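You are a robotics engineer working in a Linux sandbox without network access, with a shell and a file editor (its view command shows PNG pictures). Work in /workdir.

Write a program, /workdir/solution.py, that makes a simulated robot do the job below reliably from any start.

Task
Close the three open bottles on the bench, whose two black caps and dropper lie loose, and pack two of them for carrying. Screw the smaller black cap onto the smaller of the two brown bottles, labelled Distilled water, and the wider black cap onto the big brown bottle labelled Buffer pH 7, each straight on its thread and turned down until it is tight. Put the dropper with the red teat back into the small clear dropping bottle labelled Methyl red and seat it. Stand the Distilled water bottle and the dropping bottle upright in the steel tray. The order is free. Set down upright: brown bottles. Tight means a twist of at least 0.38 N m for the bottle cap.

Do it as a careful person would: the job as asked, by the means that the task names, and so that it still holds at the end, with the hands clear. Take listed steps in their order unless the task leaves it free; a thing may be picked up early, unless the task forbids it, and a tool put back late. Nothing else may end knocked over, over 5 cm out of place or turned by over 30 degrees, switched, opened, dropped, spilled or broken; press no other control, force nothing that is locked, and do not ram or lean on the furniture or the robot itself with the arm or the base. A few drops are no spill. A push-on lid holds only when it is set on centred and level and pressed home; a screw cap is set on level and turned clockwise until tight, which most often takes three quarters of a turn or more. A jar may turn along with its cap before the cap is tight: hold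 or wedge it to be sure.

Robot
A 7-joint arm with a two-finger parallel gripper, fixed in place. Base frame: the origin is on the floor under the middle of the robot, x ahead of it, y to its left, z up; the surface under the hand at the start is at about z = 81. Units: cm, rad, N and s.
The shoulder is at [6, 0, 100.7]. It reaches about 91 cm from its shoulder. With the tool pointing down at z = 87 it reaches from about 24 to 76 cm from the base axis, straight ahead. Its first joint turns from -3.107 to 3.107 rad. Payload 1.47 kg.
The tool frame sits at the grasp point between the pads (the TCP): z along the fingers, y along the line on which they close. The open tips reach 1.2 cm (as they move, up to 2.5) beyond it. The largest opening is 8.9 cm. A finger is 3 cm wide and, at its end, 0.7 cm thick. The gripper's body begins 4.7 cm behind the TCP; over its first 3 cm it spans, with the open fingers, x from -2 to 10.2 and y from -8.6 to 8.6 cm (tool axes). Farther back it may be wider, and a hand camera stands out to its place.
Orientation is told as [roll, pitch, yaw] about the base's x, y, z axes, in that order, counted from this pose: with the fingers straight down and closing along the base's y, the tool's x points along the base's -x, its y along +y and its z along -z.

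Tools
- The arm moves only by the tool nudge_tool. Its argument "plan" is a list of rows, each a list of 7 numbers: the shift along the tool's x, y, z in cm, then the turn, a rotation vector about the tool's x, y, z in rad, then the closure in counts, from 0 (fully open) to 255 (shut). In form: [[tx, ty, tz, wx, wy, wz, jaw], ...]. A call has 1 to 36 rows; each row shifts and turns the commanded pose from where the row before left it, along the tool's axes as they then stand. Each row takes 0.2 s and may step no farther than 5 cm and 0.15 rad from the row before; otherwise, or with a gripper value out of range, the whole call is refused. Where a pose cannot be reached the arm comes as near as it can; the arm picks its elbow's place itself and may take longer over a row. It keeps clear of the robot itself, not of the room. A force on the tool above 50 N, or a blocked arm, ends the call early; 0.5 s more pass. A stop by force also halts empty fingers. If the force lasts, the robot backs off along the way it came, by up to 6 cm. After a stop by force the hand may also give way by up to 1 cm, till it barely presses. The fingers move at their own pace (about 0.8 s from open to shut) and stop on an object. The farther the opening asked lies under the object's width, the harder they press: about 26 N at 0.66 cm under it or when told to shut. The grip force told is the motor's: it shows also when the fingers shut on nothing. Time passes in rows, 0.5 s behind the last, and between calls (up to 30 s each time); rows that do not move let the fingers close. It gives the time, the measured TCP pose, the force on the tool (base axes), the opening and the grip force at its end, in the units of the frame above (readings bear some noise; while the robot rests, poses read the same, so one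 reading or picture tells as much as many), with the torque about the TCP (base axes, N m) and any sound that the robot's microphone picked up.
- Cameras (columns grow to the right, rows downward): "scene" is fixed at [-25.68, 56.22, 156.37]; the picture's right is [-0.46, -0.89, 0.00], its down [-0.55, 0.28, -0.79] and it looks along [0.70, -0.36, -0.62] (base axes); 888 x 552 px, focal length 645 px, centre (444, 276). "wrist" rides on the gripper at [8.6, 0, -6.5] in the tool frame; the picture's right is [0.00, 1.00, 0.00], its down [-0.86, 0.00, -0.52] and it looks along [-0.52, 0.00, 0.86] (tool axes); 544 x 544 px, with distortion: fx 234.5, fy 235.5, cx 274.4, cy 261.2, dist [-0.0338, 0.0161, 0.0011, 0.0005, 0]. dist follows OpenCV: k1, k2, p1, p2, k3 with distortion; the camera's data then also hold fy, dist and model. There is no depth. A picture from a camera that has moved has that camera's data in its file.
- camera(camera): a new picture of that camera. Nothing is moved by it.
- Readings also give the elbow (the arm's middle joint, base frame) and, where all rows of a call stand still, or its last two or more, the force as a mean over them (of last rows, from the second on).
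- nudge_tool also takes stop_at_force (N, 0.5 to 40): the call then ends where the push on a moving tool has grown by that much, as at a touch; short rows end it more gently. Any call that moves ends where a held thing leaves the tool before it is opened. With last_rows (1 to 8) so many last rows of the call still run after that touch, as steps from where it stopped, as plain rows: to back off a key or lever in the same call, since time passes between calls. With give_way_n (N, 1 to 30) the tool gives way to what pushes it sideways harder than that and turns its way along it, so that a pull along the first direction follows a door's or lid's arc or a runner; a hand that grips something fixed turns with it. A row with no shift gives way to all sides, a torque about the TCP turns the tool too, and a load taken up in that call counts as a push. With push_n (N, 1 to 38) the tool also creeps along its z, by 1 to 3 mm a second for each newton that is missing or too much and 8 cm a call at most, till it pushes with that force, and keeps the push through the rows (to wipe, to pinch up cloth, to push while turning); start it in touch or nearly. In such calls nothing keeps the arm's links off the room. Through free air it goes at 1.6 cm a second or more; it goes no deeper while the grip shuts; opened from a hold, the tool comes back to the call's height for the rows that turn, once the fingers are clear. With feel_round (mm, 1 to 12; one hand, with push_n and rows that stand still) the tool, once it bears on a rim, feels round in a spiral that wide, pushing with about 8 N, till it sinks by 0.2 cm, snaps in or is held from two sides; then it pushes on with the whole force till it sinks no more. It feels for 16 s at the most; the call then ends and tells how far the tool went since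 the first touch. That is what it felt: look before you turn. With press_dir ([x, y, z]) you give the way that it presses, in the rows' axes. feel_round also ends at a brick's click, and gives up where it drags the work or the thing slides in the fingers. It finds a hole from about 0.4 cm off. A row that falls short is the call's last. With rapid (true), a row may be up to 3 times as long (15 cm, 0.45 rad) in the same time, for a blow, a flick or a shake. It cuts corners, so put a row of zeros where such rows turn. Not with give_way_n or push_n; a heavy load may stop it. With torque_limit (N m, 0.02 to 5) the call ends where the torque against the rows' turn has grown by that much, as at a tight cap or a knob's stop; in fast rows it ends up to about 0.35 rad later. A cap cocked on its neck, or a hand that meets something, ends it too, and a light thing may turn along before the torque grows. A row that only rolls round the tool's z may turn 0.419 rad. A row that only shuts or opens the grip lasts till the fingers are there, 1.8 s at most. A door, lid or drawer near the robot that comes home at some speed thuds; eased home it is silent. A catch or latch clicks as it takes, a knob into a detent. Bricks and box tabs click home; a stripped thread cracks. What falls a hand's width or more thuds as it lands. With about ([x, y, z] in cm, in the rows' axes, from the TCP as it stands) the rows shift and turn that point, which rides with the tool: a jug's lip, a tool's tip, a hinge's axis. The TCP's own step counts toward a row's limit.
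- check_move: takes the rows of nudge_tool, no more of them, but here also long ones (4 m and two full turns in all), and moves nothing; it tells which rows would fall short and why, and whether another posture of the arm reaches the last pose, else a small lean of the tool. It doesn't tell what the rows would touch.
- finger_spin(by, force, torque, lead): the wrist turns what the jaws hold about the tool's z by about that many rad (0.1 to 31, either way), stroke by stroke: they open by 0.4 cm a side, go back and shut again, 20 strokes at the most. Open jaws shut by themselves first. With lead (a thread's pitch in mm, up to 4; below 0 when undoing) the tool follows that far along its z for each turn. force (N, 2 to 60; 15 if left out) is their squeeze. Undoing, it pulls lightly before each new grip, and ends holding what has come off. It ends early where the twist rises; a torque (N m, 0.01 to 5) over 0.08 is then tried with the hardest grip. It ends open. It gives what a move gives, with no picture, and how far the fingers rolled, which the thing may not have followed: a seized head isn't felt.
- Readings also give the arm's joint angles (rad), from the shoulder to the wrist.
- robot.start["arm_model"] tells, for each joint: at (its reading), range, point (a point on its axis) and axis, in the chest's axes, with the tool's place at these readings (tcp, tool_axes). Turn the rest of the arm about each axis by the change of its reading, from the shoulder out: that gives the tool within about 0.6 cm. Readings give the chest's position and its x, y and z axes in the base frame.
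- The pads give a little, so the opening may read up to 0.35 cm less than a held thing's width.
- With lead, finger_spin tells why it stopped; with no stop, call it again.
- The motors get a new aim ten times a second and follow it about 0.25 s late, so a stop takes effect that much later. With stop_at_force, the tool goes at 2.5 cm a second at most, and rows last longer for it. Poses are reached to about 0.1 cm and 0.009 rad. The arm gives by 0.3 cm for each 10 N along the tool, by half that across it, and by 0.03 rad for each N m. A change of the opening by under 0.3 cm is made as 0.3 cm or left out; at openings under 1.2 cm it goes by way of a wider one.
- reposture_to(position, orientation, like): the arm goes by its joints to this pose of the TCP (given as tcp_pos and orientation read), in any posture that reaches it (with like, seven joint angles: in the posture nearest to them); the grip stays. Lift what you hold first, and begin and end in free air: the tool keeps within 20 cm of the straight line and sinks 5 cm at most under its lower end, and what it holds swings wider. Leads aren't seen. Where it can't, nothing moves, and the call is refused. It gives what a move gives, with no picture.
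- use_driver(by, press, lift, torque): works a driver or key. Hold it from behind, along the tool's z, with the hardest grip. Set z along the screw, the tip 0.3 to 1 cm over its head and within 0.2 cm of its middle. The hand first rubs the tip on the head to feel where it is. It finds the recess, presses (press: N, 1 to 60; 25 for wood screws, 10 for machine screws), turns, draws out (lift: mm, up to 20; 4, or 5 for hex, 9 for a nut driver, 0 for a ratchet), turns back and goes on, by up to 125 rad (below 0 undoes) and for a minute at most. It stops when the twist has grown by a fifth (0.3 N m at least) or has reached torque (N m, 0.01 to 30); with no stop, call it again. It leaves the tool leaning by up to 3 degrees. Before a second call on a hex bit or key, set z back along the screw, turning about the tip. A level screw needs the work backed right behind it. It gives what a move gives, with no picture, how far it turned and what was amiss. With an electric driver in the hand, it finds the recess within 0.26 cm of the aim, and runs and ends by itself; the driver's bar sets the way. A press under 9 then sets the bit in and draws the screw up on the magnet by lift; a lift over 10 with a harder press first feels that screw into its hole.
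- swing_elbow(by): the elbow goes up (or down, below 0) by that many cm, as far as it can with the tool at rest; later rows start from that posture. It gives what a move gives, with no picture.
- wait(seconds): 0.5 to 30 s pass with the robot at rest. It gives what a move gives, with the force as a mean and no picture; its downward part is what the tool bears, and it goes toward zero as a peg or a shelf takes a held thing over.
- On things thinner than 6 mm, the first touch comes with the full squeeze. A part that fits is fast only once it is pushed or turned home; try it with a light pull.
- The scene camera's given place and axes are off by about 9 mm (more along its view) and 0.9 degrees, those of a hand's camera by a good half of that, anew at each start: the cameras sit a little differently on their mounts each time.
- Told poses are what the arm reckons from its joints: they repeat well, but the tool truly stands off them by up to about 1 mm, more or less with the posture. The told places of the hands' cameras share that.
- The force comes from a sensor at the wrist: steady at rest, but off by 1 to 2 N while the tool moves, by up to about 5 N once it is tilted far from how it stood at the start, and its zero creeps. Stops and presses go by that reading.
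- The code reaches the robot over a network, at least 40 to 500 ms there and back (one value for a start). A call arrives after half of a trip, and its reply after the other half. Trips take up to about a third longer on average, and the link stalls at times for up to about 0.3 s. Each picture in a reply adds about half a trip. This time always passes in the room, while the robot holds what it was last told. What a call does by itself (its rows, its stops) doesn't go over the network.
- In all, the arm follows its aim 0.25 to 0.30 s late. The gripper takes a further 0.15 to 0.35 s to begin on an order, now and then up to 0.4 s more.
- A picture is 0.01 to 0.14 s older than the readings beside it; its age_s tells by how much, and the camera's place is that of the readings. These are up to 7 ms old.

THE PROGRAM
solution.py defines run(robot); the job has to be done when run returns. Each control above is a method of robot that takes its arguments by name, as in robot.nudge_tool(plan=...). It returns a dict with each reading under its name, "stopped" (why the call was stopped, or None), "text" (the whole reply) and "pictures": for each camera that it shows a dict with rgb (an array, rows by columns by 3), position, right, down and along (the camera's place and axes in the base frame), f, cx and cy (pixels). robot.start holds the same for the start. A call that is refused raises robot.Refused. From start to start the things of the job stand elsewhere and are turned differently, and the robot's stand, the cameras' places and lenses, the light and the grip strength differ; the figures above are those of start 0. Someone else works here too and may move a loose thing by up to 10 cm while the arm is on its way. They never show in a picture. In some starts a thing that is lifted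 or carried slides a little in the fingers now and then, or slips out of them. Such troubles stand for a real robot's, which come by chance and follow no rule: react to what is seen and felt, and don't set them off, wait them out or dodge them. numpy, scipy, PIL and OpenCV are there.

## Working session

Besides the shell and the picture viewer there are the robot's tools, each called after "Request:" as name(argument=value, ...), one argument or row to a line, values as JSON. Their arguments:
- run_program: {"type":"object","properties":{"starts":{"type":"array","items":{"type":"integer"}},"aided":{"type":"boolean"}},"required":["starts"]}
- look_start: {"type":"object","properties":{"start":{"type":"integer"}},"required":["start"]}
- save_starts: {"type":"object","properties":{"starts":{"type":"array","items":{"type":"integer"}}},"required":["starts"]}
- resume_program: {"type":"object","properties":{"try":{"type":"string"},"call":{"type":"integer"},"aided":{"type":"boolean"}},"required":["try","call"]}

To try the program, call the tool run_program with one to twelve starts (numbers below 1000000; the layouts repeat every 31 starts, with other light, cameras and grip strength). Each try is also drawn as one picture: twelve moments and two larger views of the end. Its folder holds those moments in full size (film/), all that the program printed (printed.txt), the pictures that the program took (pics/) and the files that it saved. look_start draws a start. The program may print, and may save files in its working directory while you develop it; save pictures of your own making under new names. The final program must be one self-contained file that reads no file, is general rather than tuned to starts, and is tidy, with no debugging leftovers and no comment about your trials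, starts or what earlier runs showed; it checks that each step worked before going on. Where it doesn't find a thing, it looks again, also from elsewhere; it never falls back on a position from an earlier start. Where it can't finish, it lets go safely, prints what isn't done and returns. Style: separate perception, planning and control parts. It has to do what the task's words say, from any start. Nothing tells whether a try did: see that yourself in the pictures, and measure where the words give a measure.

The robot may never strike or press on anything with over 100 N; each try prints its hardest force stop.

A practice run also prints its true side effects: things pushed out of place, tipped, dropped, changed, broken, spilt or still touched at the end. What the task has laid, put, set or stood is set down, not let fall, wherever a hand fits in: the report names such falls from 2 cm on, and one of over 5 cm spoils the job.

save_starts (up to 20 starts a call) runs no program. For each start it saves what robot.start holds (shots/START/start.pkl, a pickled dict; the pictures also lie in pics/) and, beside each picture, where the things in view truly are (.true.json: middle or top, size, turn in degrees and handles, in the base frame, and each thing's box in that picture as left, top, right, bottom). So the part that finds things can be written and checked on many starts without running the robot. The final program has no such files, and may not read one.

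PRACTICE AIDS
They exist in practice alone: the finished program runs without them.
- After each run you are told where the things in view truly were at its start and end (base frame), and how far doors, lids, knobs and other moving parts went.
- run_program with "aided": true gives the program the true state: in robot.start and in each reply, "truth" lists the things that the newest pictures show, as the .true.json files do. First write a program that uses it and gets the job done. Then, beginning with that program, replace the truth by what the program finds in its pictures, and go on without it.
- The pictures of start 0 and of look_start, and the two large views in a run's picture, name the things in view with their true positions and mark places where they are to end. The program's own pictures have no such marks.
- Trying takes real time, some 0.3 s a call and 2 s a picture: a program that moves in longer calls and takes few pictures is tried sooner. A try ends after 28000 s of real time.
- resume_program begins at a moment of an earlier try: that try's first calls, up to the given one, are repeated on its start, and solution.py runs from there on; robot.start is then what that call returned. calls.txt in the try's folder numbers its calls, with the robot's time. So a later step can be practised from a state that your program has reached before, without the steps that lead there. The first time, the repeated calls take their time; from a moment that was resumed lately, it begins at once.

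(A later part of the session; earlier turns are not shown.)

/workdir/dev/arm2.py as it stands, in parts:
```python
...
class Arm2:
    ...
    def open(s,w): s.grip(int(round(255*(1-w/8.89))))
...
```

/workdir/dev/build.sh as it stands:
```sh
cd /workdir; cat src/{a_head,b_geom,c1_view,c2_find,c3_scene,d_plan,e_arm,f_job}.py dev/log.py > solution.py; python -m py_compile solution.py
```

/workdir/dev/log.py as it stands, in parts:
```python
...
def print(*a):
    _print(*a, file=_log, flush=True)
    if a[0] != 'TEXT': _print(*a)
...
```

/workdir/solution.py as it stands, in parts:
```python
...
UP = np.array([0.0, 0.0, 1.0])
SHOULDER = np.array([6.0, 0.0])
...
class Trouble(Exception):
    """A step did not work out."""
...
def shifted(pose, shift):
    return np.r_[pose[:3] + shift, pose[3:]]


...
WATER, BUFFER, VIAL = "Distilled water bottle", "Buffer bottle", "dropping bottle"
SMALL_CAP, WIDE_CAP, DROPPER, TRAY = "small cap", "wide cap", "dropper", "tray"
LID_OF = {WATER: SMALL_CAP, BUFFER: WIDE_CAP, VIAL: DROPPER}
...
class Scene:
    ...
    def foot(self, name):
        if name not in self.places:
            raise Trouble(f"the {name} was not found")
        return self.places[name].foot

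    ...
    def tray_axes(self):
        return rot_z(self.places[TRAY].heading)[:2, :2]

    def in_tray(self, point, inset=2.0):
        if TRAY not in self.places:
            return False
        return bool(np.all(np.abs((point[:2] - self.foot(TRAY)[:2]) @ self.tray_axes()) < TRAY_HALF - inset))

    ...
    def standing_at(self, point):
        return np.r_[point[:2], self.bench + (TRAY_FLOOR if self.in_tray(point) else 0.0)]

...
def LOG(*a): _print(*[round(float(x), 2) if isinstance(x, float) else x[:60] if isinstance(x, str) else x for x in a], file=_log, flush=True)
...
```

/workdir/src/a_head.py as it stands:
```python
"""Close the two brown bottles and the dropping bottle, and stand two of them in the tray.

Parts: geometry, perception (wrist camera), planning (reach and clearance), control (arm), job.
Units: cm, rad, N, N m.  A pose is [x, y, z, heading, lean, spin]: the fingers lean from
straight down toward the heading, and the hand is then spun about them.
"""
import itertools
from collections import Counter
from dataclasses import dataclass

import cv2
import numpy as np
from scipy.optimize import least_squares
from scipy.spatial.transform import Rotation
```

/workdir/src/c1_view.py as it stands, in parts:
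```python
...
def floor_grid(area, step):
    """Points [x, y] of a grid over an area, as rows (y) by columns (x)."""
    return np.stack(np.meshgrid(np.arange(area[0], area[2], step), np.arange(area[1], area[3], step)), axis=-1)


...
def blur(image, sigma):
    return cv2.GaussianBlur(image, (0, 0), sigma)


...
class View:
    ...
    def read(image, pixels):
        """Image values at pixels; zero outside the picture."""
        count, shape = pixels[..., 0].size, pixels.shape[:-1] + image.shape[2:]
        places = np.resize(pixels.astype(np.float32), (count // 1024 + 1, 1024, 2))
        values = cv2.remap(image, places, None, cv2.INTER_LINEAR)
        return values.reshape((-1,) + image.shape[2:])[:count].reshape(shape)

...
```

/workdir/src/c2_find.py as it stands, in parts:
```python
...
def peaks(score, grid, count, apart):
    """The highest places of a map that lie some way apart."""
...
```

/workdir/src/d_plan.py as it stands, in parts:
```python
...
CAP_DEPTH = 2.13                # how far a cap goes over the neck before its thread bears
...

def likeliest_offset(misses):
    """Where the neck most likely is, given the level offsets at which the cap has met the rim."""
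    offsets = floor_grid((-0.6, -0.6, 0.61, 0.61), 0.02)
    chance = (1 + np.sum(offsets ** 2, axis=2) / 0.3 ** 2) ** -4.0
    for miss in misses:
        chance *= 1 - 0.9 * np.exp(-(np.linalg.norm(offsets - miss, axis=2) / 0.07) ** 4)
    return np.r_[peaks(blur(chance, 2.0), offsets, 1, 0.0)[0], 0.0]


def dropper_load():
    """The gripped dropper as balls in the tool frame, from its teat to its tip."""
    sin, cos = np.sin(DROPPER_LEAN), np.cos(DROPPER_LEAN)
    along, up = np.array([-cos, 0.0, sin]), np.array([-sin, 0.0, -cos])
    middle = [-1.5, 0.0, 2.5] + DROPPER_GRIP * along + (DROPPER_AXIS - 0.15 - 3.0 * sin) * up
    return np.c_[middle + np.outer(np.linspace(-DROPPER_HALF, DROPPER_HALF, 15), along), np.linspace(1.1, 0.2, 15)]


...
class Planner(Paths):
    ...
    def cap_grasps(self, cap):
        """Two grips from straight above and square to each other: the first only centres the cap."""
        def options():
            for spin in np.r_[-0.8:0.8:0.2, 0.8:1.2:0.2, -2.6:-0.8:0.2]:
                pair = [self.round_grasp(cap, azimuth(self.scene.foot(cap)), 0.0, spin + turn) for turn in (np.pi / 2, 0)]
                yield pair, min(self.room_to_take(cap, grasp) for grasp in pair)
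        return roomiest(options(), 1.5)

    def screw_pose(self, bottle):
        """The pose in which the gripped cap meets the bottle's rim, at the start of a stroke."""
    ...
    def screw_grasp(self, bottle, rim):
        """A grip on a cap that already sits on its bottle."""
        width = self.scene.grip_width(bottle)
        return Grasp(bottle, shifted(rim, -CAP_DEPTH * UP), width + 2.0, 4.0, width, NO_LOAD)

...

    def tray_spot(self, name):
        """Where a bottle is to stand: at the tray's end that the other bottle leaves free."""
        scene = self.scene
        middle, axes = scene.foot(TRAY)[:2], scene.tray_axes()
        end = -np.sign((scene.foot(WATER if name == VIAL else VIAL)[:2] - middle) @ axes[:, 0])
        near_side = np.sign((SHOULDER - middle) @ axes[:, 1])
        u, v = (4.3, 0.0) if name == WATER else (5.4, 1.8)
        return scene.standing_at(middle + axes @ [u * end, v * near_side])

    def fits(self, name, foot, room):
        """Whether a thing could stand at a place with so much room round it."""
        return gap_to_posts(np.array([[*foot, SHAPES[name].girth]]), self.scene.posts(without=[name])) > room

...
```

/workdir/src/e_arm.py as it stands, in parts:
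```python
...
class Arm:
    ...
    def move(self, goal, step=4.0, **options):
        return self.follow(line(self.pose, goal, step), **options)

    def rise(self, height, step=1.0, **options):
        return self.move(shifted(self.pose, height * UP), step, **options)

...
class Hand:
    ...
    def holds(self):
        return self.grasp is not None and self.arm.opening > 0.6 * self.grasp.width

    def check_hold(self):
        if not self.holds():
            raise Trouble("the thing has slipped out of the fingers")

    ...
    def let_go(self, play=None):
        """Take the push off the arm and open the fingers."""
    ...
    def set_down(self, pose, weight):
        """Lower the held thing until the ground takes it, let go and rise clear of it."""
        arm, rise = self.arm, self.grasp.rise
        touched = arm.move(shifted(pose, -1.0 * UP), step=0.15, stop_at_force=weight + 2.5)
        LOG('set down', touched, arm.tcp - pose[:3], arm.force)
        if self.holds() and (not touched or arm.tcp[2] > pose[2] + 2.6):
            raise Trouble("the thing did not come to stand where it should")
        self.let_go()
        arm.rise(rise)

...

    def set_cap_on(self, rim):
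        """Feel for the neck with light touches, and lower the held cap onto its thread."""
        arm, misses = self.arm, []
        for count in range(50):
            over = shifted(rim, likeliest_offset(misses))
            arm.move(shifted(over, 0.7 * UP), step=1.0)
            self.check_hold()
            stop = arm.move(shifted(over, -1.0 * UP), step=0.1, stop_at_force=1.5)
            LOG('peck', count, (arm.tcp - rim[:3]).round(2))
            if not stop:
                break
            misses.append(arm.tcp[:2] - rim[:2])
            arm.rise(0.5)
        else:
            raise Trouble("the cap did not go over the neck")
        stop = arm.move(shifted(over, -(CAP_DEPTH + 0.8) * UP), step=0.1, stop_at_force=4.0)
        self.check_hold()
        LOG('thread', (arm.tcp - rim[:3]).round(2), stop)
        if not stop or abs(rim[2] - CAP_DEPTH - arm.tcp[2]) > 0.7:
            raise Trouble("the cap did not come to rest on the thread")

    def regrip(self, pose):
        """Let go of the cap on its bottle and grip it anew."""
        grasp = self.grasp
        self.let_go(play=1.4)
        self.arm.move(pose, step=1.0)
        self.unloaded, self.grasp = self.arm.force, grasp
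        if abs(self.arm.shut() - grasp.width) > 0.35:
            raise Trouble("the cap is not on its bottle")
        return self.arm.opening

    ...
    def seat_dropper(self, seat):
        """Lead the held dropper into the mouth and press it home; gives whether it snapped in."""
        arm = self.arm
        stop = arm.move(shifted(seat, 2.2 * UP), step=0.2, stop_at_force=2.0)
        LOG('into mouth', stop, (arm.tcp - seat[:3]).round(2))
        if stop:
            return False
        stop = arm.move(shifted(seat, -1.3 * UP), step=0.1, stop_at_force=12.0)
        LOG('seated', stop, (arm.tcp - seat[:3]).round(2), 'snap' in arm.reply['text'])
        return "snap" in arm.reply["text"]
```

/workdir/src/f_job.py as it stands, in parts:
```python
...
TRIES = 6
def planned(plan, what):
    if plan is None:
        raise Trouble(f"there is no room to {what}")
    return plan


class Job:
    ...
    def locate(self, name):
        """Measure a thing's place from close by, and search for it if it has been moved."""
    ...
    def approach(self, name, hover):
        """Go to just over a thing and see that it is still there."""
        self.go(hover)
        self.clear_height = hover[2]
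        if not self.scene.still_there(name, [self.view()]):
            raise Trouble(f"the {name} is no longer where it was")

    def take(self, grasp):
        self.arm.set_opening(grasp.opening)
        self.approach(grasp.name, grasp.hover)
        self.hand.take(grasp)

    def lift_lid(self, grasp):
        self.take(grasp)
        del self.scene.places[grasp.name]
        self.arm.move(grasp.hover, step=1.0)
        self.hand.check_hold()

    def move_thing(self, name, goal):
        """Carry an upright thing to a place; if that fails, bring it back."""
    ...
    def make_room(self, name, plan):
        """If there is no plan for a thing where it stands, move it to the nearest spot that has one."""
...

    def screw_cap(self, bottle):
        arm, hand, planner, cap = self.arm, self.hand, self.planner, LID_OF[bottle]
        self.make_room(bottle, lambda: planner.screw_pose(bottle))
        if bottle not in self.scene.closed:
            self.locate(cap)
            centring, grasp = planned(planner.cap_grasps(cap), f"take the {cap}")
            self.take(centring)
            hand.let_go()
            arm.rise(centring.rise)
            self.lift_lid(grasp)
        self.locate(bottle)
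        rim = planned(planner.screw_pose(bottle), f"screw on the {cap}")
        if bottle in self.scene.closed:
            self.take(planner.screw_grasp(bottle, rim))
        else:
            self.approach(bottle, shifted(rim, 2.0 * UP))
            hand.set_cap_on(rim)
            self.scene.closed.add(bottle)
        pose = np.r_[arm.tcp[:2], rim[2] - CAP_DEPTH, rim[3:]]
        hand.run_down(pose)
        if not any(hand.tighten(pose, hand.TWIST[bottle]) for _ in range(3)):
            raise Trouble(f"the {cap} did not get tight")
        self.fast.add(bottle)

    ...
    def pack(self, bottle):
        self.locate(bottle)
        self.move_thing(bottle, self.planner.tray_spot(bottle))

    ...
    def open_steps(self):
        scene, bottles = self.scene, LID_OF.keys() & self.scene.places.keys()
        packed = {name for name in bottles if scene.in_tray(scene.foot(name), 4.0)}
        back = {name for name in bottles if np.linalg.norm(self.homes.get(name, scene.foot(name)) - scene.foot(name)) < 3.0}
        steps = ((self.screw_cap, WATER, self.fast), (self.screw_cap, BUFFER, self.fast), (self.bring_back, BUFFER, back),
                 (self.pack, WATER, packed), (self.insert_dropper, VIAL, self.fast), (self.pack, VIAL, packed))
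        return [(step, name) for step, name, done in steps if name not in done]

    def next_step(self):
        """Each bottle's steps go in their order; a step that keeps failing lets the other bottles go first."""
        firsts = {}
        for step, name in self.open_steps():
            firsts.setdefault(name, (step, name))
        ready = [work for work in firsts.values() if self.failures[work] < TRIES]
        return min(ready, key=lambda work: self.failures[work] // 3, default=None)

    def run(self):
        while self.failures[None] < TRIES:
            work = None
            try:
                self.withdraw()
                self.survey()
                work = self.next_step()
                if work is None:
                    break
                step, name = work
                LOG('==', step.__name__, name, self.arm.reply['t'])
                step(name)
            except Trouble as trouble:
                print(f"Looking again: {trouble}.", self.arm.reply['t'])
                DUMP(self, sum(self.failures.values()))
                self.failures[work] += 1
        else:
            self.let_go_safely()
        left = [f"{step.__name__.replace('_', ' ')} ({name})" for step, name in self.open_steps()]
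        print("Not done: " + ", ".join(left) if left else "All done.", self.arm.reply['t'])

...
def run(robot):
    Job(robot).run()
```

```bash
cd /workdir; cat > dev/t_search2.py <<'EOF'
exec(''.join(open('src/'+f).read() for f in('a_head.py','b_geom.py','c1_view.py','c2_find.py')))
rng=np.random.default_rng(0)
def cap_r(d,c):  # octagon in octagon
    d=abs((d+np.pi/8)%(np.pi/4)-np.pi/8); return c-1.65*(np.cos(np.pi/8-d)/np.cos(np.pi/8)-1)
offsets = floor_grid((-0.6, -0.6, 0.61, 0.61), 0.03)
def simple(misses,k,R=0.1,p=0.5,step=0.3):
    chance = (1 + np.sum(offsets ** 2, axis=2) / 0.3 ** 2) ** -4.0
    for m in misses: chance *= 1 - p * np.exp(-(np.linalg.norm(offsets - m[:2], axis=2) / R) ** 4)
    return np.r_[peaks(blur(chance, 2.0), offsets, 1, 0.0)[0], (k*step)%(np.pi/4)]
for name,f in dict(old=lambda m,k:np.r_[simple(m,k,0.07,0.9)[:2],0],a=simple,b=lambda m,k:simple(m,k,0.1,0.35),c=lambda m,k:simple(m,k,0.12,0.35),d=lambda m,k:simple(m,k,0.1,0.25),e=lambda m,k:simple(m,k,0.1,0.35,0.345)).items():
  for sig in (0.06,0.15):
    N=[]
    for t in range(300):
        true=rng.normal(0,sig,2); ph=rng.uniform(0,np.pi/4); misses=[]
        for k in range(50):
            g=f(misses,k); g[:2]+=rng.normal(0,0.035,2)
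            if np.linalg.norm(g[:2]-true)<cap_r(g[2]-ph,0.15): break
            misses.append(g)
        N.append(k+1)
    print(name,sig,np.mean(N).round(1),np.percentile(N,[50,90,97]),np.mean(np.array(N)==50).round(3))
EOF
python dev/t_search2.py
```

```text
old 0.06 19.9 [ 4. 50. 50.] 0.303
old 0.15 26.7 [22. 50. 50.] 0.38
a 0.06 4.6 [ 2.   10.1  21.06] 0.007
a 0.15 18.9 [12.5 50.  50. ] 0.117
b 0.06 3.8 [ 2.    8.1  16.03] 0.0
b 0.15 18.6 [12. 50. 50.] 0.17
c 0.06 3.8 [ 2.    8.   19.06] 0.0
c 0.15 17.9 [12. 50. 50.] 0.103
d 0.06 3.8 [ 2.  7. 18.] 0.003
d 0.15 21.1 [14. 50. 50.] 0.217
e 0.06 4.5 [ 2.   10.   22.03] 0.01
e 0.15 17.7 [10. 50. 50.] 0.143
```

```bash
cd /workdir; python - <<'EOF'
p='src/d_plan.py'; s=open(p).read()
old=s[s.index("def likeliest_offset"):s.index("def dropper_load")]
new='''def next_touch(rim, misses):
    """The pose for the cap's next try: over the neck's likeliest place, given the level offsets at which the cap
    has met the rim, and turned anew, since cap and neck are not quite round."""
    offsets = floor_grid((-0.6, -0.6, 0.61, 0.61), 0.03)
    chance = (1 + np.sum(offsets ** 2, axis=2) / 0.3 ** 2) ** -4.0
    for miss in misses:
        chance *= 1 - 0.35 * np.exp(-(np.linalg.norm(offsets - miss, axis=2) / 0.12) ** 4)
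    offset = peaks(blur(chance, 2.0), offsets, 1, 0.0)[0]
    return rim + np.r_[offset, 0.0, 0.0, 0.0, 0.3 * len(misses) % (np.pi / 4)]


'''
s=s.replace(old,new)
old=s[s.index("    def tray_spot"):s.index("    def fits")]
new='''    def tray_spot(self, name):
        """Where a bottle is to stand: at the tray's end that the other bottle leaves free, or as near to it as it fits."""
        scene = self.scene
        middle, axes = scene.foot(TRAY)[:2], scene.tray_axes()
        end = -np.sign((scene.foot(WATER if name == VIAL else VIAL)[:2] - middle) @ axes[:, 0])
        near_side = np.sign((SHOULDER - middle) @ axes[:, 1])
        wish = np.array([4.3 * end, 0.0] if name == WATER else [5.4 * end, 1.8 * near_side])
        shifts = sorted(floor_grid((-12, -6, 12.1, 6.1), 0.5).reshape(-1, 2), key=np.linalg.norm)
        spots = (scene.standing_at(middle + axes @ (wish + shift)) for shift in shifts)
        return next((spot for spot in spots if scene.in_tray(spot, 4.5) and self.fits(name, spot, 1.0)), None)

'''
s=s.replace(old,new); open(p,'w').write(s)

p='src/e_arm.py'; s=open(p).read()
old=s[s.index("    def set_cap_on"):s.index("    def regrip")]
new='''    def set_cap_on(self, rim):
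        """Feel for the neck with light touches, and lower the held cap onto its thread."""
        arm, misses = self.arm, []
        while True:
            over = next_touch(rim, misses)
            arm.move(shifted(over, 0.7 * UP), step=1.0)
            self.check_hold()
            stop = arm.move(shifted(over, -1.4 * UP), step=0.1, stop_at_force=1.5)
            LOG('peck', len(misses), (arm.tcp - rim[:3]).round(2), arm.opening)
            if not stop:
                break
            if abs(arm.tcp[2] - rim[2]) > 0.7:
                raise Trouble("the cap has slid in the fingers")
            misses.append(arm.tcp[:2] - rim[:2])
            if len(misses) == 40:
                raise Trouble("the cap did not go over the neck")
            arm.rise(0.5)
        stop = arm.move(shifted(over, -(CAP_DEPTH + 1.0) * UP), step=0.1, stop_at_force=4.0)
        self.check_hold()
        LOG('thread', (arm.tcp - rim[:3]).round(2), stop)
        if not stop or abs(rim[2] - CAP_DEPTH - arm.tcp[2]) > 0.7:
            raise Trouble("the cap did not come to rest on the thread")

'''
s=s.replace(old,new)
old=s[s.index("        touched = arm.move(shifted(pose, -1.0 * UP), step=0.15, stop_at_force=weight + 2.5)"):s.index("            raise Trouble(\"the thing did not come to stand")]
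new='''        stop = arm.move(shifted(pose, -1.3 * UP), step=0.15, stop_at_force=weight + 2.5)
        stands = stop or (self.unloaded - arm.force)[2] < 0.5 * weight - 1.0
        LOG('set down', stop, arm.tcp - pose[:3], arm.force)
        if self.holds() and (not stands or arm.tcp[2] > pose[2] + 2.6):
'''
s=s.replace(old,new)
old=s[s.index("        stop = arm.move(shifted(seat, -1.3 * UP)"):]
new='''        for push in (12.0, 18.0):
            stop = arm.move(shifted(seat, -1.3 * UP), step=0.1, stop_at_force=push)
            LOG('seated', stop, (arm.tcp - seat[:3]).round(2), 'snap' in arm.reply['text'])
            if "snap" in arm.reply["text"]:
                return True
        return False
'''
s=s.replace(old,new); open(p,'w').write(s)

p='src/f_job.py'; s=open(p).read()
old=s[s.index("    def screw_cap"):s.index("        pose = np.r_[arm.tcp[:2], rim[2] - CAP_DEPTH")]
new='''    def fetch_cap(self, cap):
        self.locate(cap)
        centring, grasp = planned(self.planner.cap_grasps(cap), f"take the {cap}")
        self.take(centring)
        self.hand.let_go()
        self.arm.rise(centring.rise)
        self.lift_lid(grasp)

    def screw_cap(self, bottle):
        arm, hand, planner, cap = self.arm, self.hand, self.planner, LID_OF[bottle]
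        self.make_room(bottle, lambda: planner.screw_pose(bottle))
        self.locate(bottle)
        rim = planned(planner.screw_pose(bottle), f"screw on the {cap}")
        if bottle in self.scene.closed:
            self.take(planner.screw_grasp(bottle, rim))
        else:
            self.fetch_cap(cap)
            self.approach(bottle, shifted(rim, 2.0 * UP))
            hand.set_cap_on(rim)
            self.scene.closed.add(bottle)
'''
s=s.replace(old,new)
s=s.replace('''        self.move_thing(bottle, self.planner.tray_spot(bottle))''','''        self.move_thing(bottle, planned(self.planner.tray_spot(bottle), f"stand the {bottle} in the tray"))''')
old=s[s.index("    def next_step"):s.index("    def run(self):")]
new='''    def next_step(self):
        """Each bottle's steps go in their order, and packing waits for the caps to leave the tray;
        a step that keeps failing lets the other bottles go first."""
        firsts = {}
        for step, name in self.open_steps():
            firsts.setdefault(name, (step, name))
        ready = [work for work in firsts.values() if self.failures[work] < TRIES]
        if any(step == self.screw_cap for step, _ in ready):
            ready = [(step, name) for step, name in ready if step != self.pack]
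        return min(ready, key=lambda work: self.failures[work] // 3, default=None)

'''
s=s.replace(old,new); open(p,'w').write(s)
EOF
bash dev/build.sh; grep -n "likeliest" solution.py; python dev/t_plan.py 0 2 7 14 2>&1 | tail
```

```text
769:    """The pose for the cap's next try: over the neck's likeliest place, given the level offsets at which the cap
0 cap -0.8/1.9 | screw ok r44 | cap 0.8/0.9 | screw ok r61 | drop 4.8 ins -1.0 | Dis l0.0 h7.0 rm13.7 | drop 4.8 ins 1.0 | dro l0.0 h7.0 rm3.4 1.3s
2 cap -0.8/1.7 | screw ok r51 | cap 1.0/0.8 | screw NONE r75 | drop 4.6 ins 1.0 | Dis l0.2 h7.2 rm13.8 | drop 4.6 ins 1.0 | dro l0.0 h7.2 rm2.8 0.9s
7 cap -0.8/1.9 | screw ok r48 | cap -2.2/1.0 | screw ok r53 | drop 4.9 ins 1.0 | Dis l0.0 h6.9 rm13.6 | drop 4.9 ins 1.0 | dro l0.0 h6.9 rm3.1 1.1s
14 cap -0.8/1.7 | screw ok r31 | cap 1.0/0.9 | screw NONE r67 | drop 0.4 ins 1.0 | Dis l0.0 h7.0 rm13.6 | drop 4.8 ins 1.0 | dro l0.0 h7.0 rm2.7 0.9s
```

Request:
run_program(
  starts=[320,322,323,325,326,327,328,329,330,331,332,348],
)

```text
start 320: the program ran to its end; ended at 759 s after 358 calls; force stops 0; side effects: none; picture: runs/046_start320/film.png
truly, at the start (base frame, cm): reagent bottle middle [41.8, 9.6, 90.6], turned 59.0 degrees; reagent bottle middle [22.9, 53.6, 92.3], turned -78.0 degrees; dropping bottle middle [60.2, 13.0, 85.2], turned -44.0 degrees; steel tray top [43.1, 44.6, 81.3], turned -45.0 degrees; dropper middle [23.7, 30.8, 82.1], turned -45.0 degrees; bottle cap middle [39.6, 48.1, 82.7], turned -45.0 degrees; steel tray middle [43.1, 44.6, 83.1], turned -45.0 degrees; bottle cap middle [45.9, 41.7, 82.7], turned -45.0 degrees
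truly, at the end (base frame, cm): reagent bottle middle [40.1, 47.6, 91.0], turned 85.0 degrees; reagent bottle middle [22.8, 53.6, 92.3], turned -73.0 degrees; dropping bottle middle [45.8, 39.5, 85.6], turned -89.0 degrees; steel tray top [43.1, 44.6, 81.3], turned -45.0 degrees; bottle cap middle [22.8, 53.6, 102.7], turned 147.0 degrees; bottle cap middle [40.1, 47.6, 99.5], turned 129.0 degrees; dropper middle [45.8, 39.5, 88.2], turned 114.0 degrees; steel tray middle [43.1, 44.6, 83.1], turned -45.0 degrees; porcelain pestle middle [43.9, 60.9, 82.3], turned -45.0 degrees; bath beaker middle [32.5, 70.7, 87.3], turned -75.0 degrees
truly, parts that move: stirrer plate stir dial turns from 0 (shut) to 180 (open) degrees: 0 at the start, 0 to 0 on the way, 0 at the end; end cupboard right drawer slides from 0 (shut) to 360 (open) mm: 0 at the start, 0 to 0 on the way, 0 at the end; end socket cover turns from 0 (shut) to 140 (open) degrees: -0 at the start, -0 to -0 on the way, -0 at the end; stirrer plate heat dial turns from 270 (shut) to 0 (open) degrees: 270 at the start, 270 to 270 on the way, 270 at the end
All done. 758.9

start 322: the program ran to its end; ended at 907 s after 409 calls; force stops 0; side effects: none; picture: runs/046_start322/film.png
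truly, at the start (base frame, cm): reagent bottle middle [31.4, 28.2, 90.6], turned 15.0 degrees; reagent bottle middle [8.5, 45.9, 92.3], turned 74.0 degrees; dropping bottle middle [53.1, 25.3, 85.2], turned 50.0 degrees; steel tray top [43.1, 51.6, 81.3], turned -45.0 degrees
truly, at the end (base frame, cm): reagent bottle middle [40.1, 54.6, 91.0], turned 6.0 degrees; reagent bottle middle [8.6, 45.9, 92.3], turned 77.0 degrees; dropping bottle middle [45.7, 46.6, 85.6], turned -14.0 degrees; steel tray top [43.1, 51.6, 81.3], turned -45.0 degrees; bottle cap middle [40.1, 54.6, 99.5], turned 118.0 degrees; dropper middle [45.8, 46.6, 88.1], turned 106.0 degrees; steel tray middle [43.1, 51.6, 83.1], turned -45.0 degrees
truly, parts that move: end socket cover turns from 0 (shut) to 140 (open) degrees: -0 at the start, -0 to -0 on the way, -0 at the end; stirrer plate stir dial turns from 0 (shut) to 180 (open) degrees: 0 at the start, 0 to 0 on the way, 0 at the end; end cupboard right drawer slides from 0 (shut) to 360 (open) mm: 0 at the start, 0 to 0 on the way, 0 at the end
Looking again: the thing has slipped out of the fingers. 692.0
Looking again: the thing has slipped out of the fingers. 771.0
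All done. 906.6

start 323: the program ran to its end; ended at 717 s after 331 calls; force stops 0; side effects: none; picture: runs/046_start323/film.png
truly, at the start (base frame, cm): reagent bottle middle [26.7, 20.7, 90.6], turned -161.0 degrees; reagent bottle middle [10.8, 57.5, 92.3], turned 31.0 degrees; dropping bottle middle [62.4, 34.4, 85.2], turned -75.0 degrees; steel tray top [39.6, 48.1, 81.3], turned -45.0 degrees; dropper middle [20.2, 34.4, 82.1], turned -45.0 degrees; stirrer plate stir dial middle [0.6, 76.3, 86.0], turned to 0.0 degrees (shut 0.0, open 180.0); sponge middle [-14.2, 67.9, 82.6]
truly, at the end (base frame, cm): reagent bottle middle [36.5, 51.3, 91.0], turned -155.0 degrees; reagent bottle middle [10.8, 57.5, 92.3], turned 35.0 degrees; dropping bottle middle [42.2, 43.1, 85.6], turned -132.0 degrees; steel tray top [39.6, 48.1, 81.3], turned -45.0 degrees; bottle cap middle [36.5, 51.3, 99.5], turned 116.0 degrees; dropper middle [42.2, 43.1, 88.2], turned 114.0 degrees; bottle cap middle [10.8, 57.5, 102.7], turned -87.0 degrees; steel tray middle [39.6, 48.1, 83.1], turned -45.0 degrees; porcelain pestle middle [40.3, 64.4, 82.3], turned -45.0 degrees; bath beaker middle [29.0, 74.3, 87.3], turned -75.0 degrees
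truly, parts that move: stirrer plate stir dial turns from 0 (shut) to 180 (open) degrees: 0 at the start, 0 to 0 on the way, 0 at the end; end cupboard right drawer slides from 0 (shut) to 360 (open) mm: 0 at the start, 0 to 0 on the way, 0 at the end; end socket cover turns from 0 (shut) to 140 (open) degrees: -0 at the start, -0 to -0 on the way, -0 at the end; stirrer plate heat dial turns from 270 (shut) to 0 (open) degrees: 270 at the start, 270 to 270 on the way, 270 at the end
All done. 716.9

start 325: the program ran to its end; ended at 842 s after 376 calls; force stops 0; side effects: none; picture: runs/046_start325/film.png
truly, at the start (base frame, cm): reagent bottle middle [47.7, 16.1, 90.6], turned 56.0 degrees; reagent bottle middle [11.2, 48.9, 92.3], turned -131.0 degrees; dropping bottle middle [55.4, -0.7, 85.2], turned 69.0 degrees; steel tray top [46.6, 48.1, 81.3], turned -45.0 degrees
truly, at the end (base frame, cm): reagent bottle middle [43.6, 51.2, 91.0], turned 72.0 degrees; reagent bottle middle [11.2, 48.9, 92.3], turned -129.0 degrees; dropping bottle middle [49.2, 43.0, 85.6], turned 34.0 degrees; bottle cap middle [11.2, 48.9, 102.7], turned 98.0 degrees; bottle cap middle [43.6, 51.2, 99.5], turned 125.0 degrees; dropper middle [49.2, 43.0, 88.2], turned 125.0 degrees; steel tray middle [46.7, 48.1, 83.1], turned -45.0 degrees
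truly, parts that move: end socket cover turns from 0 (shut) to 140 (open) degrees: -0 at the start, -0 to -0 on the way, -0 at the end; stirrer plate stir dial turns from 0 (shut) to 180 (open) degrees: 0 at the start, 0 to 0 on the way, 0 at the end; stirrer plate heat dial turns from 270 (shut) to 0 (open) degrees: 270 at the start, 270 to 270 on the way, 270 at the end; end cupboard right drawer slides from 0 (shut) to 360 (open) mm: 0 at the start, 0 to 0 on the way, 0 at the end
Looking again: the thing has slipped out of the fingers. 694.6
All done. 841.7

start 326: the program ran to its end; ended at 675 s after 335 calls; force stops 0; side effects: none; picture: runs/046_start326/film.png
truly, at the start (base frame, cm): reagent bottle middle [49.8, 11.8, 90.6], turned -55.0 degrees; reagent bottle middle [21.5, 60.7, 92.3], turned -22.0 degrees; dropping bottle middle [59.5, 18.0, 85.2], turned 1.0 degrees; steel tray top [46.6, 48.1, 81.3], turned -45.0 degrees
truly, at the end (base frame, cm): reagent bottle middle [43.6, 51.2, 91.0], turned -23.0 degrees; reagent bottle middle [21.5, 60.7, 92.3], turned -19.0 degrees; dropping bottle middle [49.1, 43.1, 85.6], turned -48.0 degrees; steel tray top [46.7, 48.1, 81.3], turned -45.0 degrees; bottle cap middle [43.6, 51.2, 99.5], turned 118.0 degrees; bottle cap middle [21.5, 60.7, 102.7], turned 85.0 degrees; dropper middle [49.1, 43.1, 88.2], turned 118.0 degrees; steel tray middle [46.7, 48.1, 83.1], turned -45.0 degrees
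truly, parts that move: stirrer plate stir dial turns from 0 (shut) to 180 (open) degrees: 0 at the start, 0 to 0 on the way, 0 at the end; stirrer plate heat dial turns from 270 (shut) to 0 (open) degrees: 270 at the start, 270 to 270 on the way, 270 at the end; end socket cover turns from 0 (shut) to 140 (open) degrees: -0 at the start, -0 to -0 on the way, -0 at the end; end cupboard right drawer slides from 0 (shut) to 360 (open) mm: 0 at the start, 0 to 0 on the way, 0 at the end
All done. 675.1

start 327: the program ran to its end; ended at 741 s after 350 calls; force stops 0; side effects: none; picture: runs/046_start327/film.png
truly, at the start (base frame, cm): reagent bottle middle [40.1, 15.6, 90.6], turned -84.0 degrees; reagent bottle middle [15.5, 53.2, 92.3], turned -87.0 degrees; dropping bottle middle [51.7, 21.3, 85.2], turned 148.0 degrees; steel tray top [46.6, 48.1, 81.3], turned -45.0 degrees
truly, at the end (base frame, cm): reagent bottle middle [43.8, 50.9, 91.0], turned -75.0 degrees; reagent bottle middle [15.6, 53.1, 92.3], turned -84.0 degrees; dropping bottle middle [49.3, 43.0, 85.6], turned 169.0 degrees; bottle cap middle [15.6, 53.1, 102.7], turned 58.0 degrees; bottle cap middle [43.8, 50.9, 99.5], turned 121.0 degrees; dropper middle [49.3, 43.0, 88.2], turned -169.0 degrees; steel tray middle [46.6, 48.1, 83.1], turned -45.0 degrees
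truly, parts that move: end socket cover turns from 0 (shut) to 140 (open) degrees: -0 at the start, -0 to -0 on the way, -0 at the end; stirrer plate stir dial turns from 0 (shut) to 180 (open) degrees: 0 at the start, 0 to 0 on the way, 0 at the end; stirrer plate heat dial turns from 270 (shut) to 0 (open) degrees: 270 at the start, 270 to 270 on the way, 270 at the end; end cupboard right drawer slides from 0 (shut) to 360 (open) mm: 0 at the start, 0 to 0 on the way, 0 at the end
All done. 741.1

start 328: the program ran to its end; ended at 777 s after 371 calls; force stops 0; side effects: none; picture: runs/046_start328/film.png
truly, at the start (base frame, cm): reagent bottle middle [41.8, 5.6, 90.6], turned 39.0 degrees; reagent bottle middle [7.1, 40.5, 92.3], turned -178.0 degrees; dropping bottle middle [34.8, 13.6, 85.2], turned 43.0 degrees; steel tray top [43.1, 44.6, 81.3], turned -45.0 degrees; bottle cap middle [45.9, 41.7, 82.7], turned -45.0 degrees; dropper middle [23.7, 30.8, 82.1], turned -45.0 degrees; bottle cap middle [39.6, 48.1, 82.7], turned -45.0 degrees; steel tray middle [43.1, 44.6, 83.1], turned -45.0 degrees
truly, at the end (base frame, cm): reagent bottle middle [40.2, 47.5, 91.0], turned 78.0 degrees; reagent bottle middle [7.1, 40.5, 92.3], turned -175.0 degrees; dropping bottle middle [45.7, 39.4, 85.6], turned -11.0 degrees; bottle cap middle [40.2, 47.5, 99.5], turned 105.0 degrees; bottle cap middle [7.1, 40.5, 102.7], turned 147.0 degrees; dropper middle [45.7, 39.4, 88.2], turned 117.0 degrees; steel tray middle [43.1, 44.6, 83.1], turned -45.0 degrees; porcelain pestle middle [43.9, 60.9, 82.3], turned -45.0 degrees; bath beaker middle [32.5, 70.7, 87.3], turned -75.0 degrees
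truly, parts that move: stirrer plate stir dial turns from 0 (shut) to 180 (open) degrees: 0 at the start, 0 to 0 on the way, 0 at the end; end socket cover turns from 0 (shut) to 140 (open) degrees: -0 at the start, -0 to -0 on the way, -0 at the end; stirrer plate heat dial turns from 270 (shut) to 0 (open) degrees: 270 at the start, 270 to 270 on the way, 270 at the end; end cupboard right drawer slides from 0 (shut) to 360 (open) mm: 0 at the start, 0 to 0 on the way, 0 at the end
All done. 776.5

start 329: the program ran to its end; ended at 733 s after 351 calls; force stops 0; side effects: none; picture: runs/046_start329/film.png
truly, at the start (base frame, cm): reagent bottle middle [51.7, 29.3, 90.6], turned -48.0 degrees; reagent bottle middle [6.4, 59.5, 92.3], turned -150.0 degrees; dropping bottle middle [31.2, 19.4, 85.2], turned 121.0 degrees; steel tray top [43.1, 51.6, 81.3], turned -45.0 degrees
truly, at the end (base frame, cm): reagent bottle middle [40.1, 54.5, 91.0], turned -31.0 degrees; reagent bottle middle [6.4, 59.4, 92.3], turned -145.0 degrees; dropping bottle middle [45.7, 46.3, 85.6], turned 54.0 degrees; bottle cap middle [40.1, 54.5, 99.5], turned 96.0 degrees; dropper middle [45.7, 46.3, 88.2], turned 114.0 degrees; bottle cap middle [6.4, 59.4, 102.7], turned -85.0 degrees; steel tray middle [43.1, 51.6, 83.1], turned -45.0 degrees
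truly, parts that move: end socket cover turns from 0 (shut) to 140 (open) degrees: -0 at the start, -0 to -0 on the way, -0 at the end; stirrer plate stir dial turns from 0 (shut) to 180 (open) degrees: 0 at the start, 0 to 0 on the way, 0 at the end; stirrer plate heat dial turns from 270 (shut) to 0 (open) degrees: 270 at the start, 270 to 270 on the way, 270 at the end; end cupboard right drawer slides from 0 (shut) to 360 (open) mm: 0 at the start, 0 to 0 on the way, 0 at the end
All done. 733.0

start 330: the program ran to its end; ended at 701 s after 341 calls; force stops 0; side effects: none; picture: runs/046_start330/film.png
truly, at the start (base frame, cm): reagent bottle middle [34.7, 29.6, 90.6], turned -18.0 degrees; reagent bottle middle [19.0, 52.7, 92.3], turned -49.0 degrees; dropping bottle middle [56.6, 19.1, 85.2], turned -113.0 degrees; steel tray top [46.7, 48.1, 81.3], turned -45.0 degrees
truly, at the end (base frame, cm): reagent bottle middle [43.3, 50.7, 91.0], turned -21.0 degrees; reagent bottle middle [19.0, 52.7, 92.3], turned -44.0 degrees; dropping bottle middle [49.2, 42.9, 85.6], turned -163.0 degrees; bottle cap middle [19.0, 52.7, 102.7], turned 46.0 degrees; bottle cap middle [43.3, 50.7, 99.5], turned 130.0 degrees; dropper middle [49.2, 42.9, 88.2], turned -12.0 degrees; steel tray middle [46.7, 48.1, 83.1], turned -45.0 degrees
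truly, parts that move: stirrer plate stir dial turns from 0 (shut) to 180 (open) degrees: 0 at the start, 0 to 0 on the way, 0 at the end; stirrer plate heat dial turns from 270 (shut) to 0 (open) degrees: 270 at the start, 270 to 270 on the way, 270 at the end; end socket cover turns from 0 (shut) to 140 (open) degrees: -0 at the start, -0 to -0 on the way, -0 at the end; end cupboard right drawer slides from 0 (shut) to 360 (open) mm: 0 at the start, 0 to 0 on the way, 0 at the end
All done. 700.4

start 331: the program ran to its end; ended at 751 s after 355 calls; force stops 0; side effects: none; picture: runs/046_start331/film.png
truly, at the start (base frame, cm): reagent bottle middle [30.3, 43.5, 90.6], turned 97.0 degrees; reagent bottle middle [12.7, 57.4, 92.3], turned 177.0 degrees; dropping bottle middle [43.8, 15.4, 85.2], turned -91.0 degrees; steel tray top [50.2, 44.6, 81.3], turned -45.0 degrees; dropper middle [30.8, 30.8, 82.1], turned -45.0 degrees
truly, at the end (base frame, cm): reagent bottle middle [47.1, 47.6, 91.0], turned 52.0 degrees; reagent bottle middle [12.7, 57.5, 92.3], turned -179.0 degrees; dropping bottle middle [52.8, 39.5, 85.6], turned -147.0 degrees; steel tray top [50.2, 44.6, 81.3], turned -45.0 degrees; bottle cap middle [47.1, 47.6, 99.5], turned 111.0 degrees; bottle cap middle [12.7, 57.5, 102.7], turned -89.0 degrees; dropper middle [52.8, 39.5, 88.2], turned 111.0 degrees; steel tray middle [50.2, 44.6, 83.1], turned -45.0 degrees; bath beaker middle [39.6, 70.7, 87.3], turned -75.0 degrees
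truly, parts that move: stirrer plate stir dial turns from 0 (shut) to 180 (open) degrees: 0 at the start, 0 to 0 on the way, 0 at the end; end socket cover turns from 0 (shut) to 140 (open) degrees: -0 at the start, -0 to -0 on the way, -0 at the end; stirrer plate heat dial turns from 270 (shut) to 0 (open) degrees: 270 at the start, 270 to 270 on the way, 270 at the end; end cupboard right drawer slides from 0 (shut) to 360 (open) mm: 0 at the start, 0 to 0 on the way, 0 at the end
All done. 750.7

start 332: the program ran to its end; ended at 748 s after 333 calls; force stops 0; side effects: none; picture: runs/046_start332/film.png
truly, at the start (base frame, cm): reagent bottle middle [39.2, 15.4, 90.6], turned 46.0 degrees; reagent bottle middle [4.2, 42.9, 92.3], turned 151.0 degrees; dropping bottle middle [45.7, 21.7, 85.2], turned -142.0 degrees; steel tray top [43.1, 44.6, 81.3], turned -45.0 degrees; dropper middle [23.7, 30.8, 82.1], turned -45.0 degrees; bottle cap middle [45.9, 41.7, 82.7], turned -45.0 degrees; steel tray middle [43.1, 44.6, 83.1], turned -45.0 degrees; bottle cap middle [39.6, 48.1, 82.7], turned -45.0 degrees
truly, at the end (base frame, cm): reagent bottle middle [40.1, 47.4, 91.0], turned 67.0 degrees; reagent bottle middle [4.2, 42.8, 92.3], turned 153.0 degrees; dropping bottle middle [45.8, 39.4, 85.6], turned 163.0 degrees; bottle cap middle [40.1, 47.4, 99.5], turned 117.0 degrees; bottle cap middle [4.2, 42.8, 102.7], turned 77.0 degrees; dropper middle [45.8, 39.4, 88.2], turned 2.0 degrees; steel tray middle [43.1, 44.6, 83.1], turned -45.0 degrees; porcelain pestle middle [43.9, 60.9, 82.3], turned -45.0 degrees; bath beaker middle [32.5, 70.7, 87.3], turned -75.0 degrees
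truly, parts that move: stirrer plate stir dial turns from 0 (shut) to 180 (open) degrees: 0 at the start, 0 to 0 on the way, 0 at the end; end socket cover turns from 0 (shut) to 140 (open) degrees: -0 at the start, -0 to -0 on the way, -0 at the end; stirrer plate heat dial turns from 270 (shut) to 0 (open) degrees: 270 at the start, 270 to 270 on the way, 270 at the end; end cupboard right drawer slides from 0 (shut) to 360 (open) mm: 0 at the start, 0 to 0 on the way, 0 at the end
All done. 747.5

start 348: the program ran to its end; ended at 718 s after 334 calls; force stops 0; side effects: none; picture: runs/046_start348/film.png
truly, at the start (base frame, cm): reagent bottle middle [52.5, 9.8, 90.6], turned 148.0 degrees; reagent bottle middle [18.6, 51.2, 92.3], turned 144.0 degrees; dropping bottle middle [30.8, 19.9, 85.2], turned -156.0 degrees; steel tray top [46.6, 48.1, 81.3], turned -45.0 degrees
truly, at the end (base frame, cm): reagent bottle middle [43.5, 51.0, 91.0], turned 176.0 degrees; reagent bottle middle [18.6, 51.2, 92.3], turned 143.0 degrees; dropping bottle middle [49.3, 43.1, 85.6], turned 135.0 degrees; steel tray top [46.7, 48.1, 81.3], turned -45.0 degrees; bottle cap middle [18.6, 51.2, 102.7], turned 64.0 degrees; bottle cap middle [43.5, 51.0, 99.5], turned 128.0 degrees; dropper middle [49.3, 43.1, 88.2], turned 116.0 degrees; steel tray middle [46.7, 48.1, 83.1], turned -45.0 degrees
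truly, parts that move: end socket cover turns from 0 (shut) to 140 (open) degrees: -0 at the start, -0 to -0 on the way, -0 at the end; stirrer plate stir dial turns from 0 (shut) to 180 (open) degrees: 0 at the start, 0 to 0 on the way, 0 at the end; stirrer plate heat dial turns from 270 (shut) to 0 (open) degrees: 270 at the start, 270 to 270 on the way, 270 at the end; end cupboard right drawer slides from 0 (shut) to 360 (open) mm: 0 at the start, 0 to 0 on the way, 0 at the end
All done. 718.0
```

```bash
cd /workdir; cp solution.py dev/sol_046.py; for s in 322 325; do echo "--- $s"; grep -v "^go\|^found\|^peck\|^  \|^<run\|Traceback\|^$\|^measure" runs/046_start$s/log.txt | awk '/== pack dropp/{f=1} f' | cut -c1-170; done; for f in runs/046*/log.txt; do awk -v f=${f:5:12} 'BEGIN{printf "%s", f} /^peck/{n=$2+1} /^thread/{printf " | pecks %d %s", n, $0} /^stroke/{printf " s%s", $2} END{print ""}' $f | sed 's/stopped in row [0-9]*: the force on the tool changed by as much//g; s/thread//g'; done
```

```text
--- 322
== pack dropping bottle 654.2
took 2.48 24.2
weight 1.2
TEXT 692.0 stopped in row 6: the held thing left the tool; the commanded pose is now the measured one [] 1.4 [52.18 28.22 92.51]
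carry stop stopped in row 6: the held thing left the tool; the commande [52.18 28.22 92.51] [-0.1  0.4 -0.1]
Looking again: the thing has slipped out of the fingers. 692.0
 "solution.py", line 1526, in pack
== pack dropping bottle 733.0
took 2.6 25.4
weight 1.3
TEXT 771.0 stopped in row 8: the held thing left the tool; the commanded pose is now the measured one [] 1.4 [51.98 32.99 94.51]
carry stop stopped in row 8: the held thing left the tool; the commande [51.98 32.99 94.51] [-0.1 -0.1 -1. ]
Looking again: the thing has slipped out of the fingers. 771.0
 "solution.py", line 1526, in pack
== pack dropping bottle 812.8
took 2.6 24.8
weight 1.2
set down stopped in row 9: the force on the tool changed by as much a [ 0.03  0.07 -0.02] [0.  0.3 0.7]
All done. 906.6
--- 325
== pack dropping bottle 655.2
took 2.47 28.0
weight 1.3
carry stop stopped in row 8: the force on the tool changed by as much a [56.69  3.7  92.5 ] [-0.1  0.1  4.4]
Looking again: the thing has slipped out of the fingers. 694.6
 "solution.py", line 1526, in pack
== pack dropping bottle 735.2
took 2.58 27.8
weight 1.2
set down stopped in row 8: the force on the tool changed by as much a [0.04 0.02 0.03] [0.7 0.  0.3]
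All done. 841.7
046_start320 | pecks 1  [-0.06 -0.04 -2.18]  a s4.48 | pecks 8  [-0.13  0.01 -2.23]  a s4.18 s4.31
046_start322 | pecks 1  [-0.08  0.   -2.1 ]  a s4.51 | pecks 1  [-0.06  0.05 -2.18]  a s4.32
046_start323 | pecks 2  [ 0.02 -0.02 -2.12]   s4.41 s4.53 | pecks 1  [ 0.04  0.05 -2.22]  a s4.31
046_start325 | pecks 1  [ 0.   -0.01 -2.13]  a s4.43 | pecks 1  [ 0.03 -0.04 -2.32]   s4.33
046_start326 | pecks 2  [-0.02 -0.07 -2.19]  a s4.39 | pecks 1  [ 0.03 -0.01 -2.21]  a s4.34
046_start327 | pecks 1  [-0.03  0.01 -2.19]   s4.66 | pecks 8  [-0.07  0.07 -2.22]  a s4.18 s4.31
046_start328 | pecks 8  [-0.06  0.12 -2.11]  a s4.18 s4.39 | pecks 6  [-0.06  0.08 -2.21]  a s4.0 s4.33
046_start329 | pecks 8  [-0.08  0.04 -2.16]  a s4.19 s4.53 | pecks 1  [-0.03 -0.02 -2.21]  a s4.32
046_start330 | pecks 1  [ 0.02  0.11 -2.19]   s4.4 | pecks 3  [-0.07  0.07 -2.33]   s4.11 s4.32
046_start331 | pecks 9  [-0.18 -0.03 -2.17]  a s4.66 | pecks 1  [-0.    0.02 -2.22]  a s4.33
046_start332 | pecks 2  [ 0.06 -0.09 -2.13]   s4.41 | pecks 2  [-0.02  0.01 -2.22]   s4.31
046_start348 | pecks 1  [-0.07 -0.03 -2.06]  a s4.47 | pecks 2  [-0.06 -0.04 -2.16]  a s4.3
```

```bash
cd /workdir; grep -h "^tighten" runs/046*/log.txt | cut -c9-170
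```

```text
25.94 0.01 [0.   0.24 0.22 0.25 0.27 0.26 0.29 0.46 0.42 0.42] 0.05 3.28
25.3 0.0 [0.   0.4  0.44 0.49 0.5  0.43 0.37 0.28 0.52 0.57] 0.44 4.12
22.72 -0.01 [0.   0.21 0.25 0.23 0.26 0.28 0.22 0.33 0.31 0.39 0.39 0.37 0.4  0.41 0.45 0.44] 0.24 3.31
22.54 -0.01 [0.   0.4  0.45 0.51 0.56 0.63] 0.07 4.12
25.21 0.0 [0.   0.25 0.24 0.3  0.29 0.32 0.4  0.43 0.42 0.47] 0.08 3.41
25.12 0.02 [0.   0.36 0.42 0.48 0.57 0.58 0.69] 0.02 4.11
25.67 0.01 [0.   0.14 0.21 0.21 0.21 0.22 0.27 0.38 0.39 0.36 0.36 0.5  0.45 0.5 ] 0.07 3.31
25.3 0.01 [0.   0.36 0.44 0.47 0.56 0.63 0.63] 0.02 4.1
25.3 0.01 [0.   0.19 0.21 0.21 0.23 0.26 0.27 0.29 0.27 0.28 0.41 0.37 0.3  0.44 0.42] 0.24 3.33
24.01 0.0 [0.   0.42 0.47 0.54 0.61 0.66] 0.02 4.16
25.48 -0.01 [0.   0.17 0.24 0.25 0.29 0.32 0.3  0.3  0.42 0.48 0.41] 0.07 3.35
25.48 0.01 [0.   0.37 0.42 0.48 0.55 0.62 0.68] 0.02 4.25
25.67 -0.02 [0.   0.2  0.26 0.27 0.29 0.33 0.31 0.32 0.43 0.48 0.42] 0.08 3.39
25.76 -0.01 [0.   0.37 0.42 0.47 0.54 0.62 0.66] 0.05 4.22
25.67 0.0 [0.   0.25 0.27 0.3  0.29 0.3  0.4  0.45 0.47 0.47] 0.07 3.32
25.67 0.01 [0.   0.48 0.54 0.6  0.65] 0.03 4.13
25.85 0.02 [0.   0.21 0.23 0.25 0.27 0.3  0.28 0.38 0.4  0.45 0.44 0.48] 0.05 3.28
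25.48 0.02 [0.   0.4  0.48 0.53 0.6  0.67] 0.03 4.25
25.85 0.0 [0.   0.11 0.16 0.18 0.22 0.23 0.28 0.3  0.3  0.3  0.3  0.35 0.37 0.45 0.45 0.5 ] 0.04 3.31
25.21 -0.01 [0.   0.4  0.5  0.55 0.48 0.67] 0.07 4.12
25.67 -0.02 [0.   0.17 0.19 0.23 0.23 0.28 0.27 0.31 0.33 0.28 0.42 0.45 0.46] 0.13 3.35
25.48 0.01 [0.   0.37 0.44 0.49 0.55 0.62 0.58] 0.1 4.24
25.76 0.01 [0.   0.21 0.23 0.23 0.27 0.3  0.3  0.3  0.37 0.45 0.45 0.47] 0.06 3.32
25.3 0.03 [0.   0.21 0.24 0.32 0.36 0.45 0.52 0.6  0.64] -0.01 4.16
```

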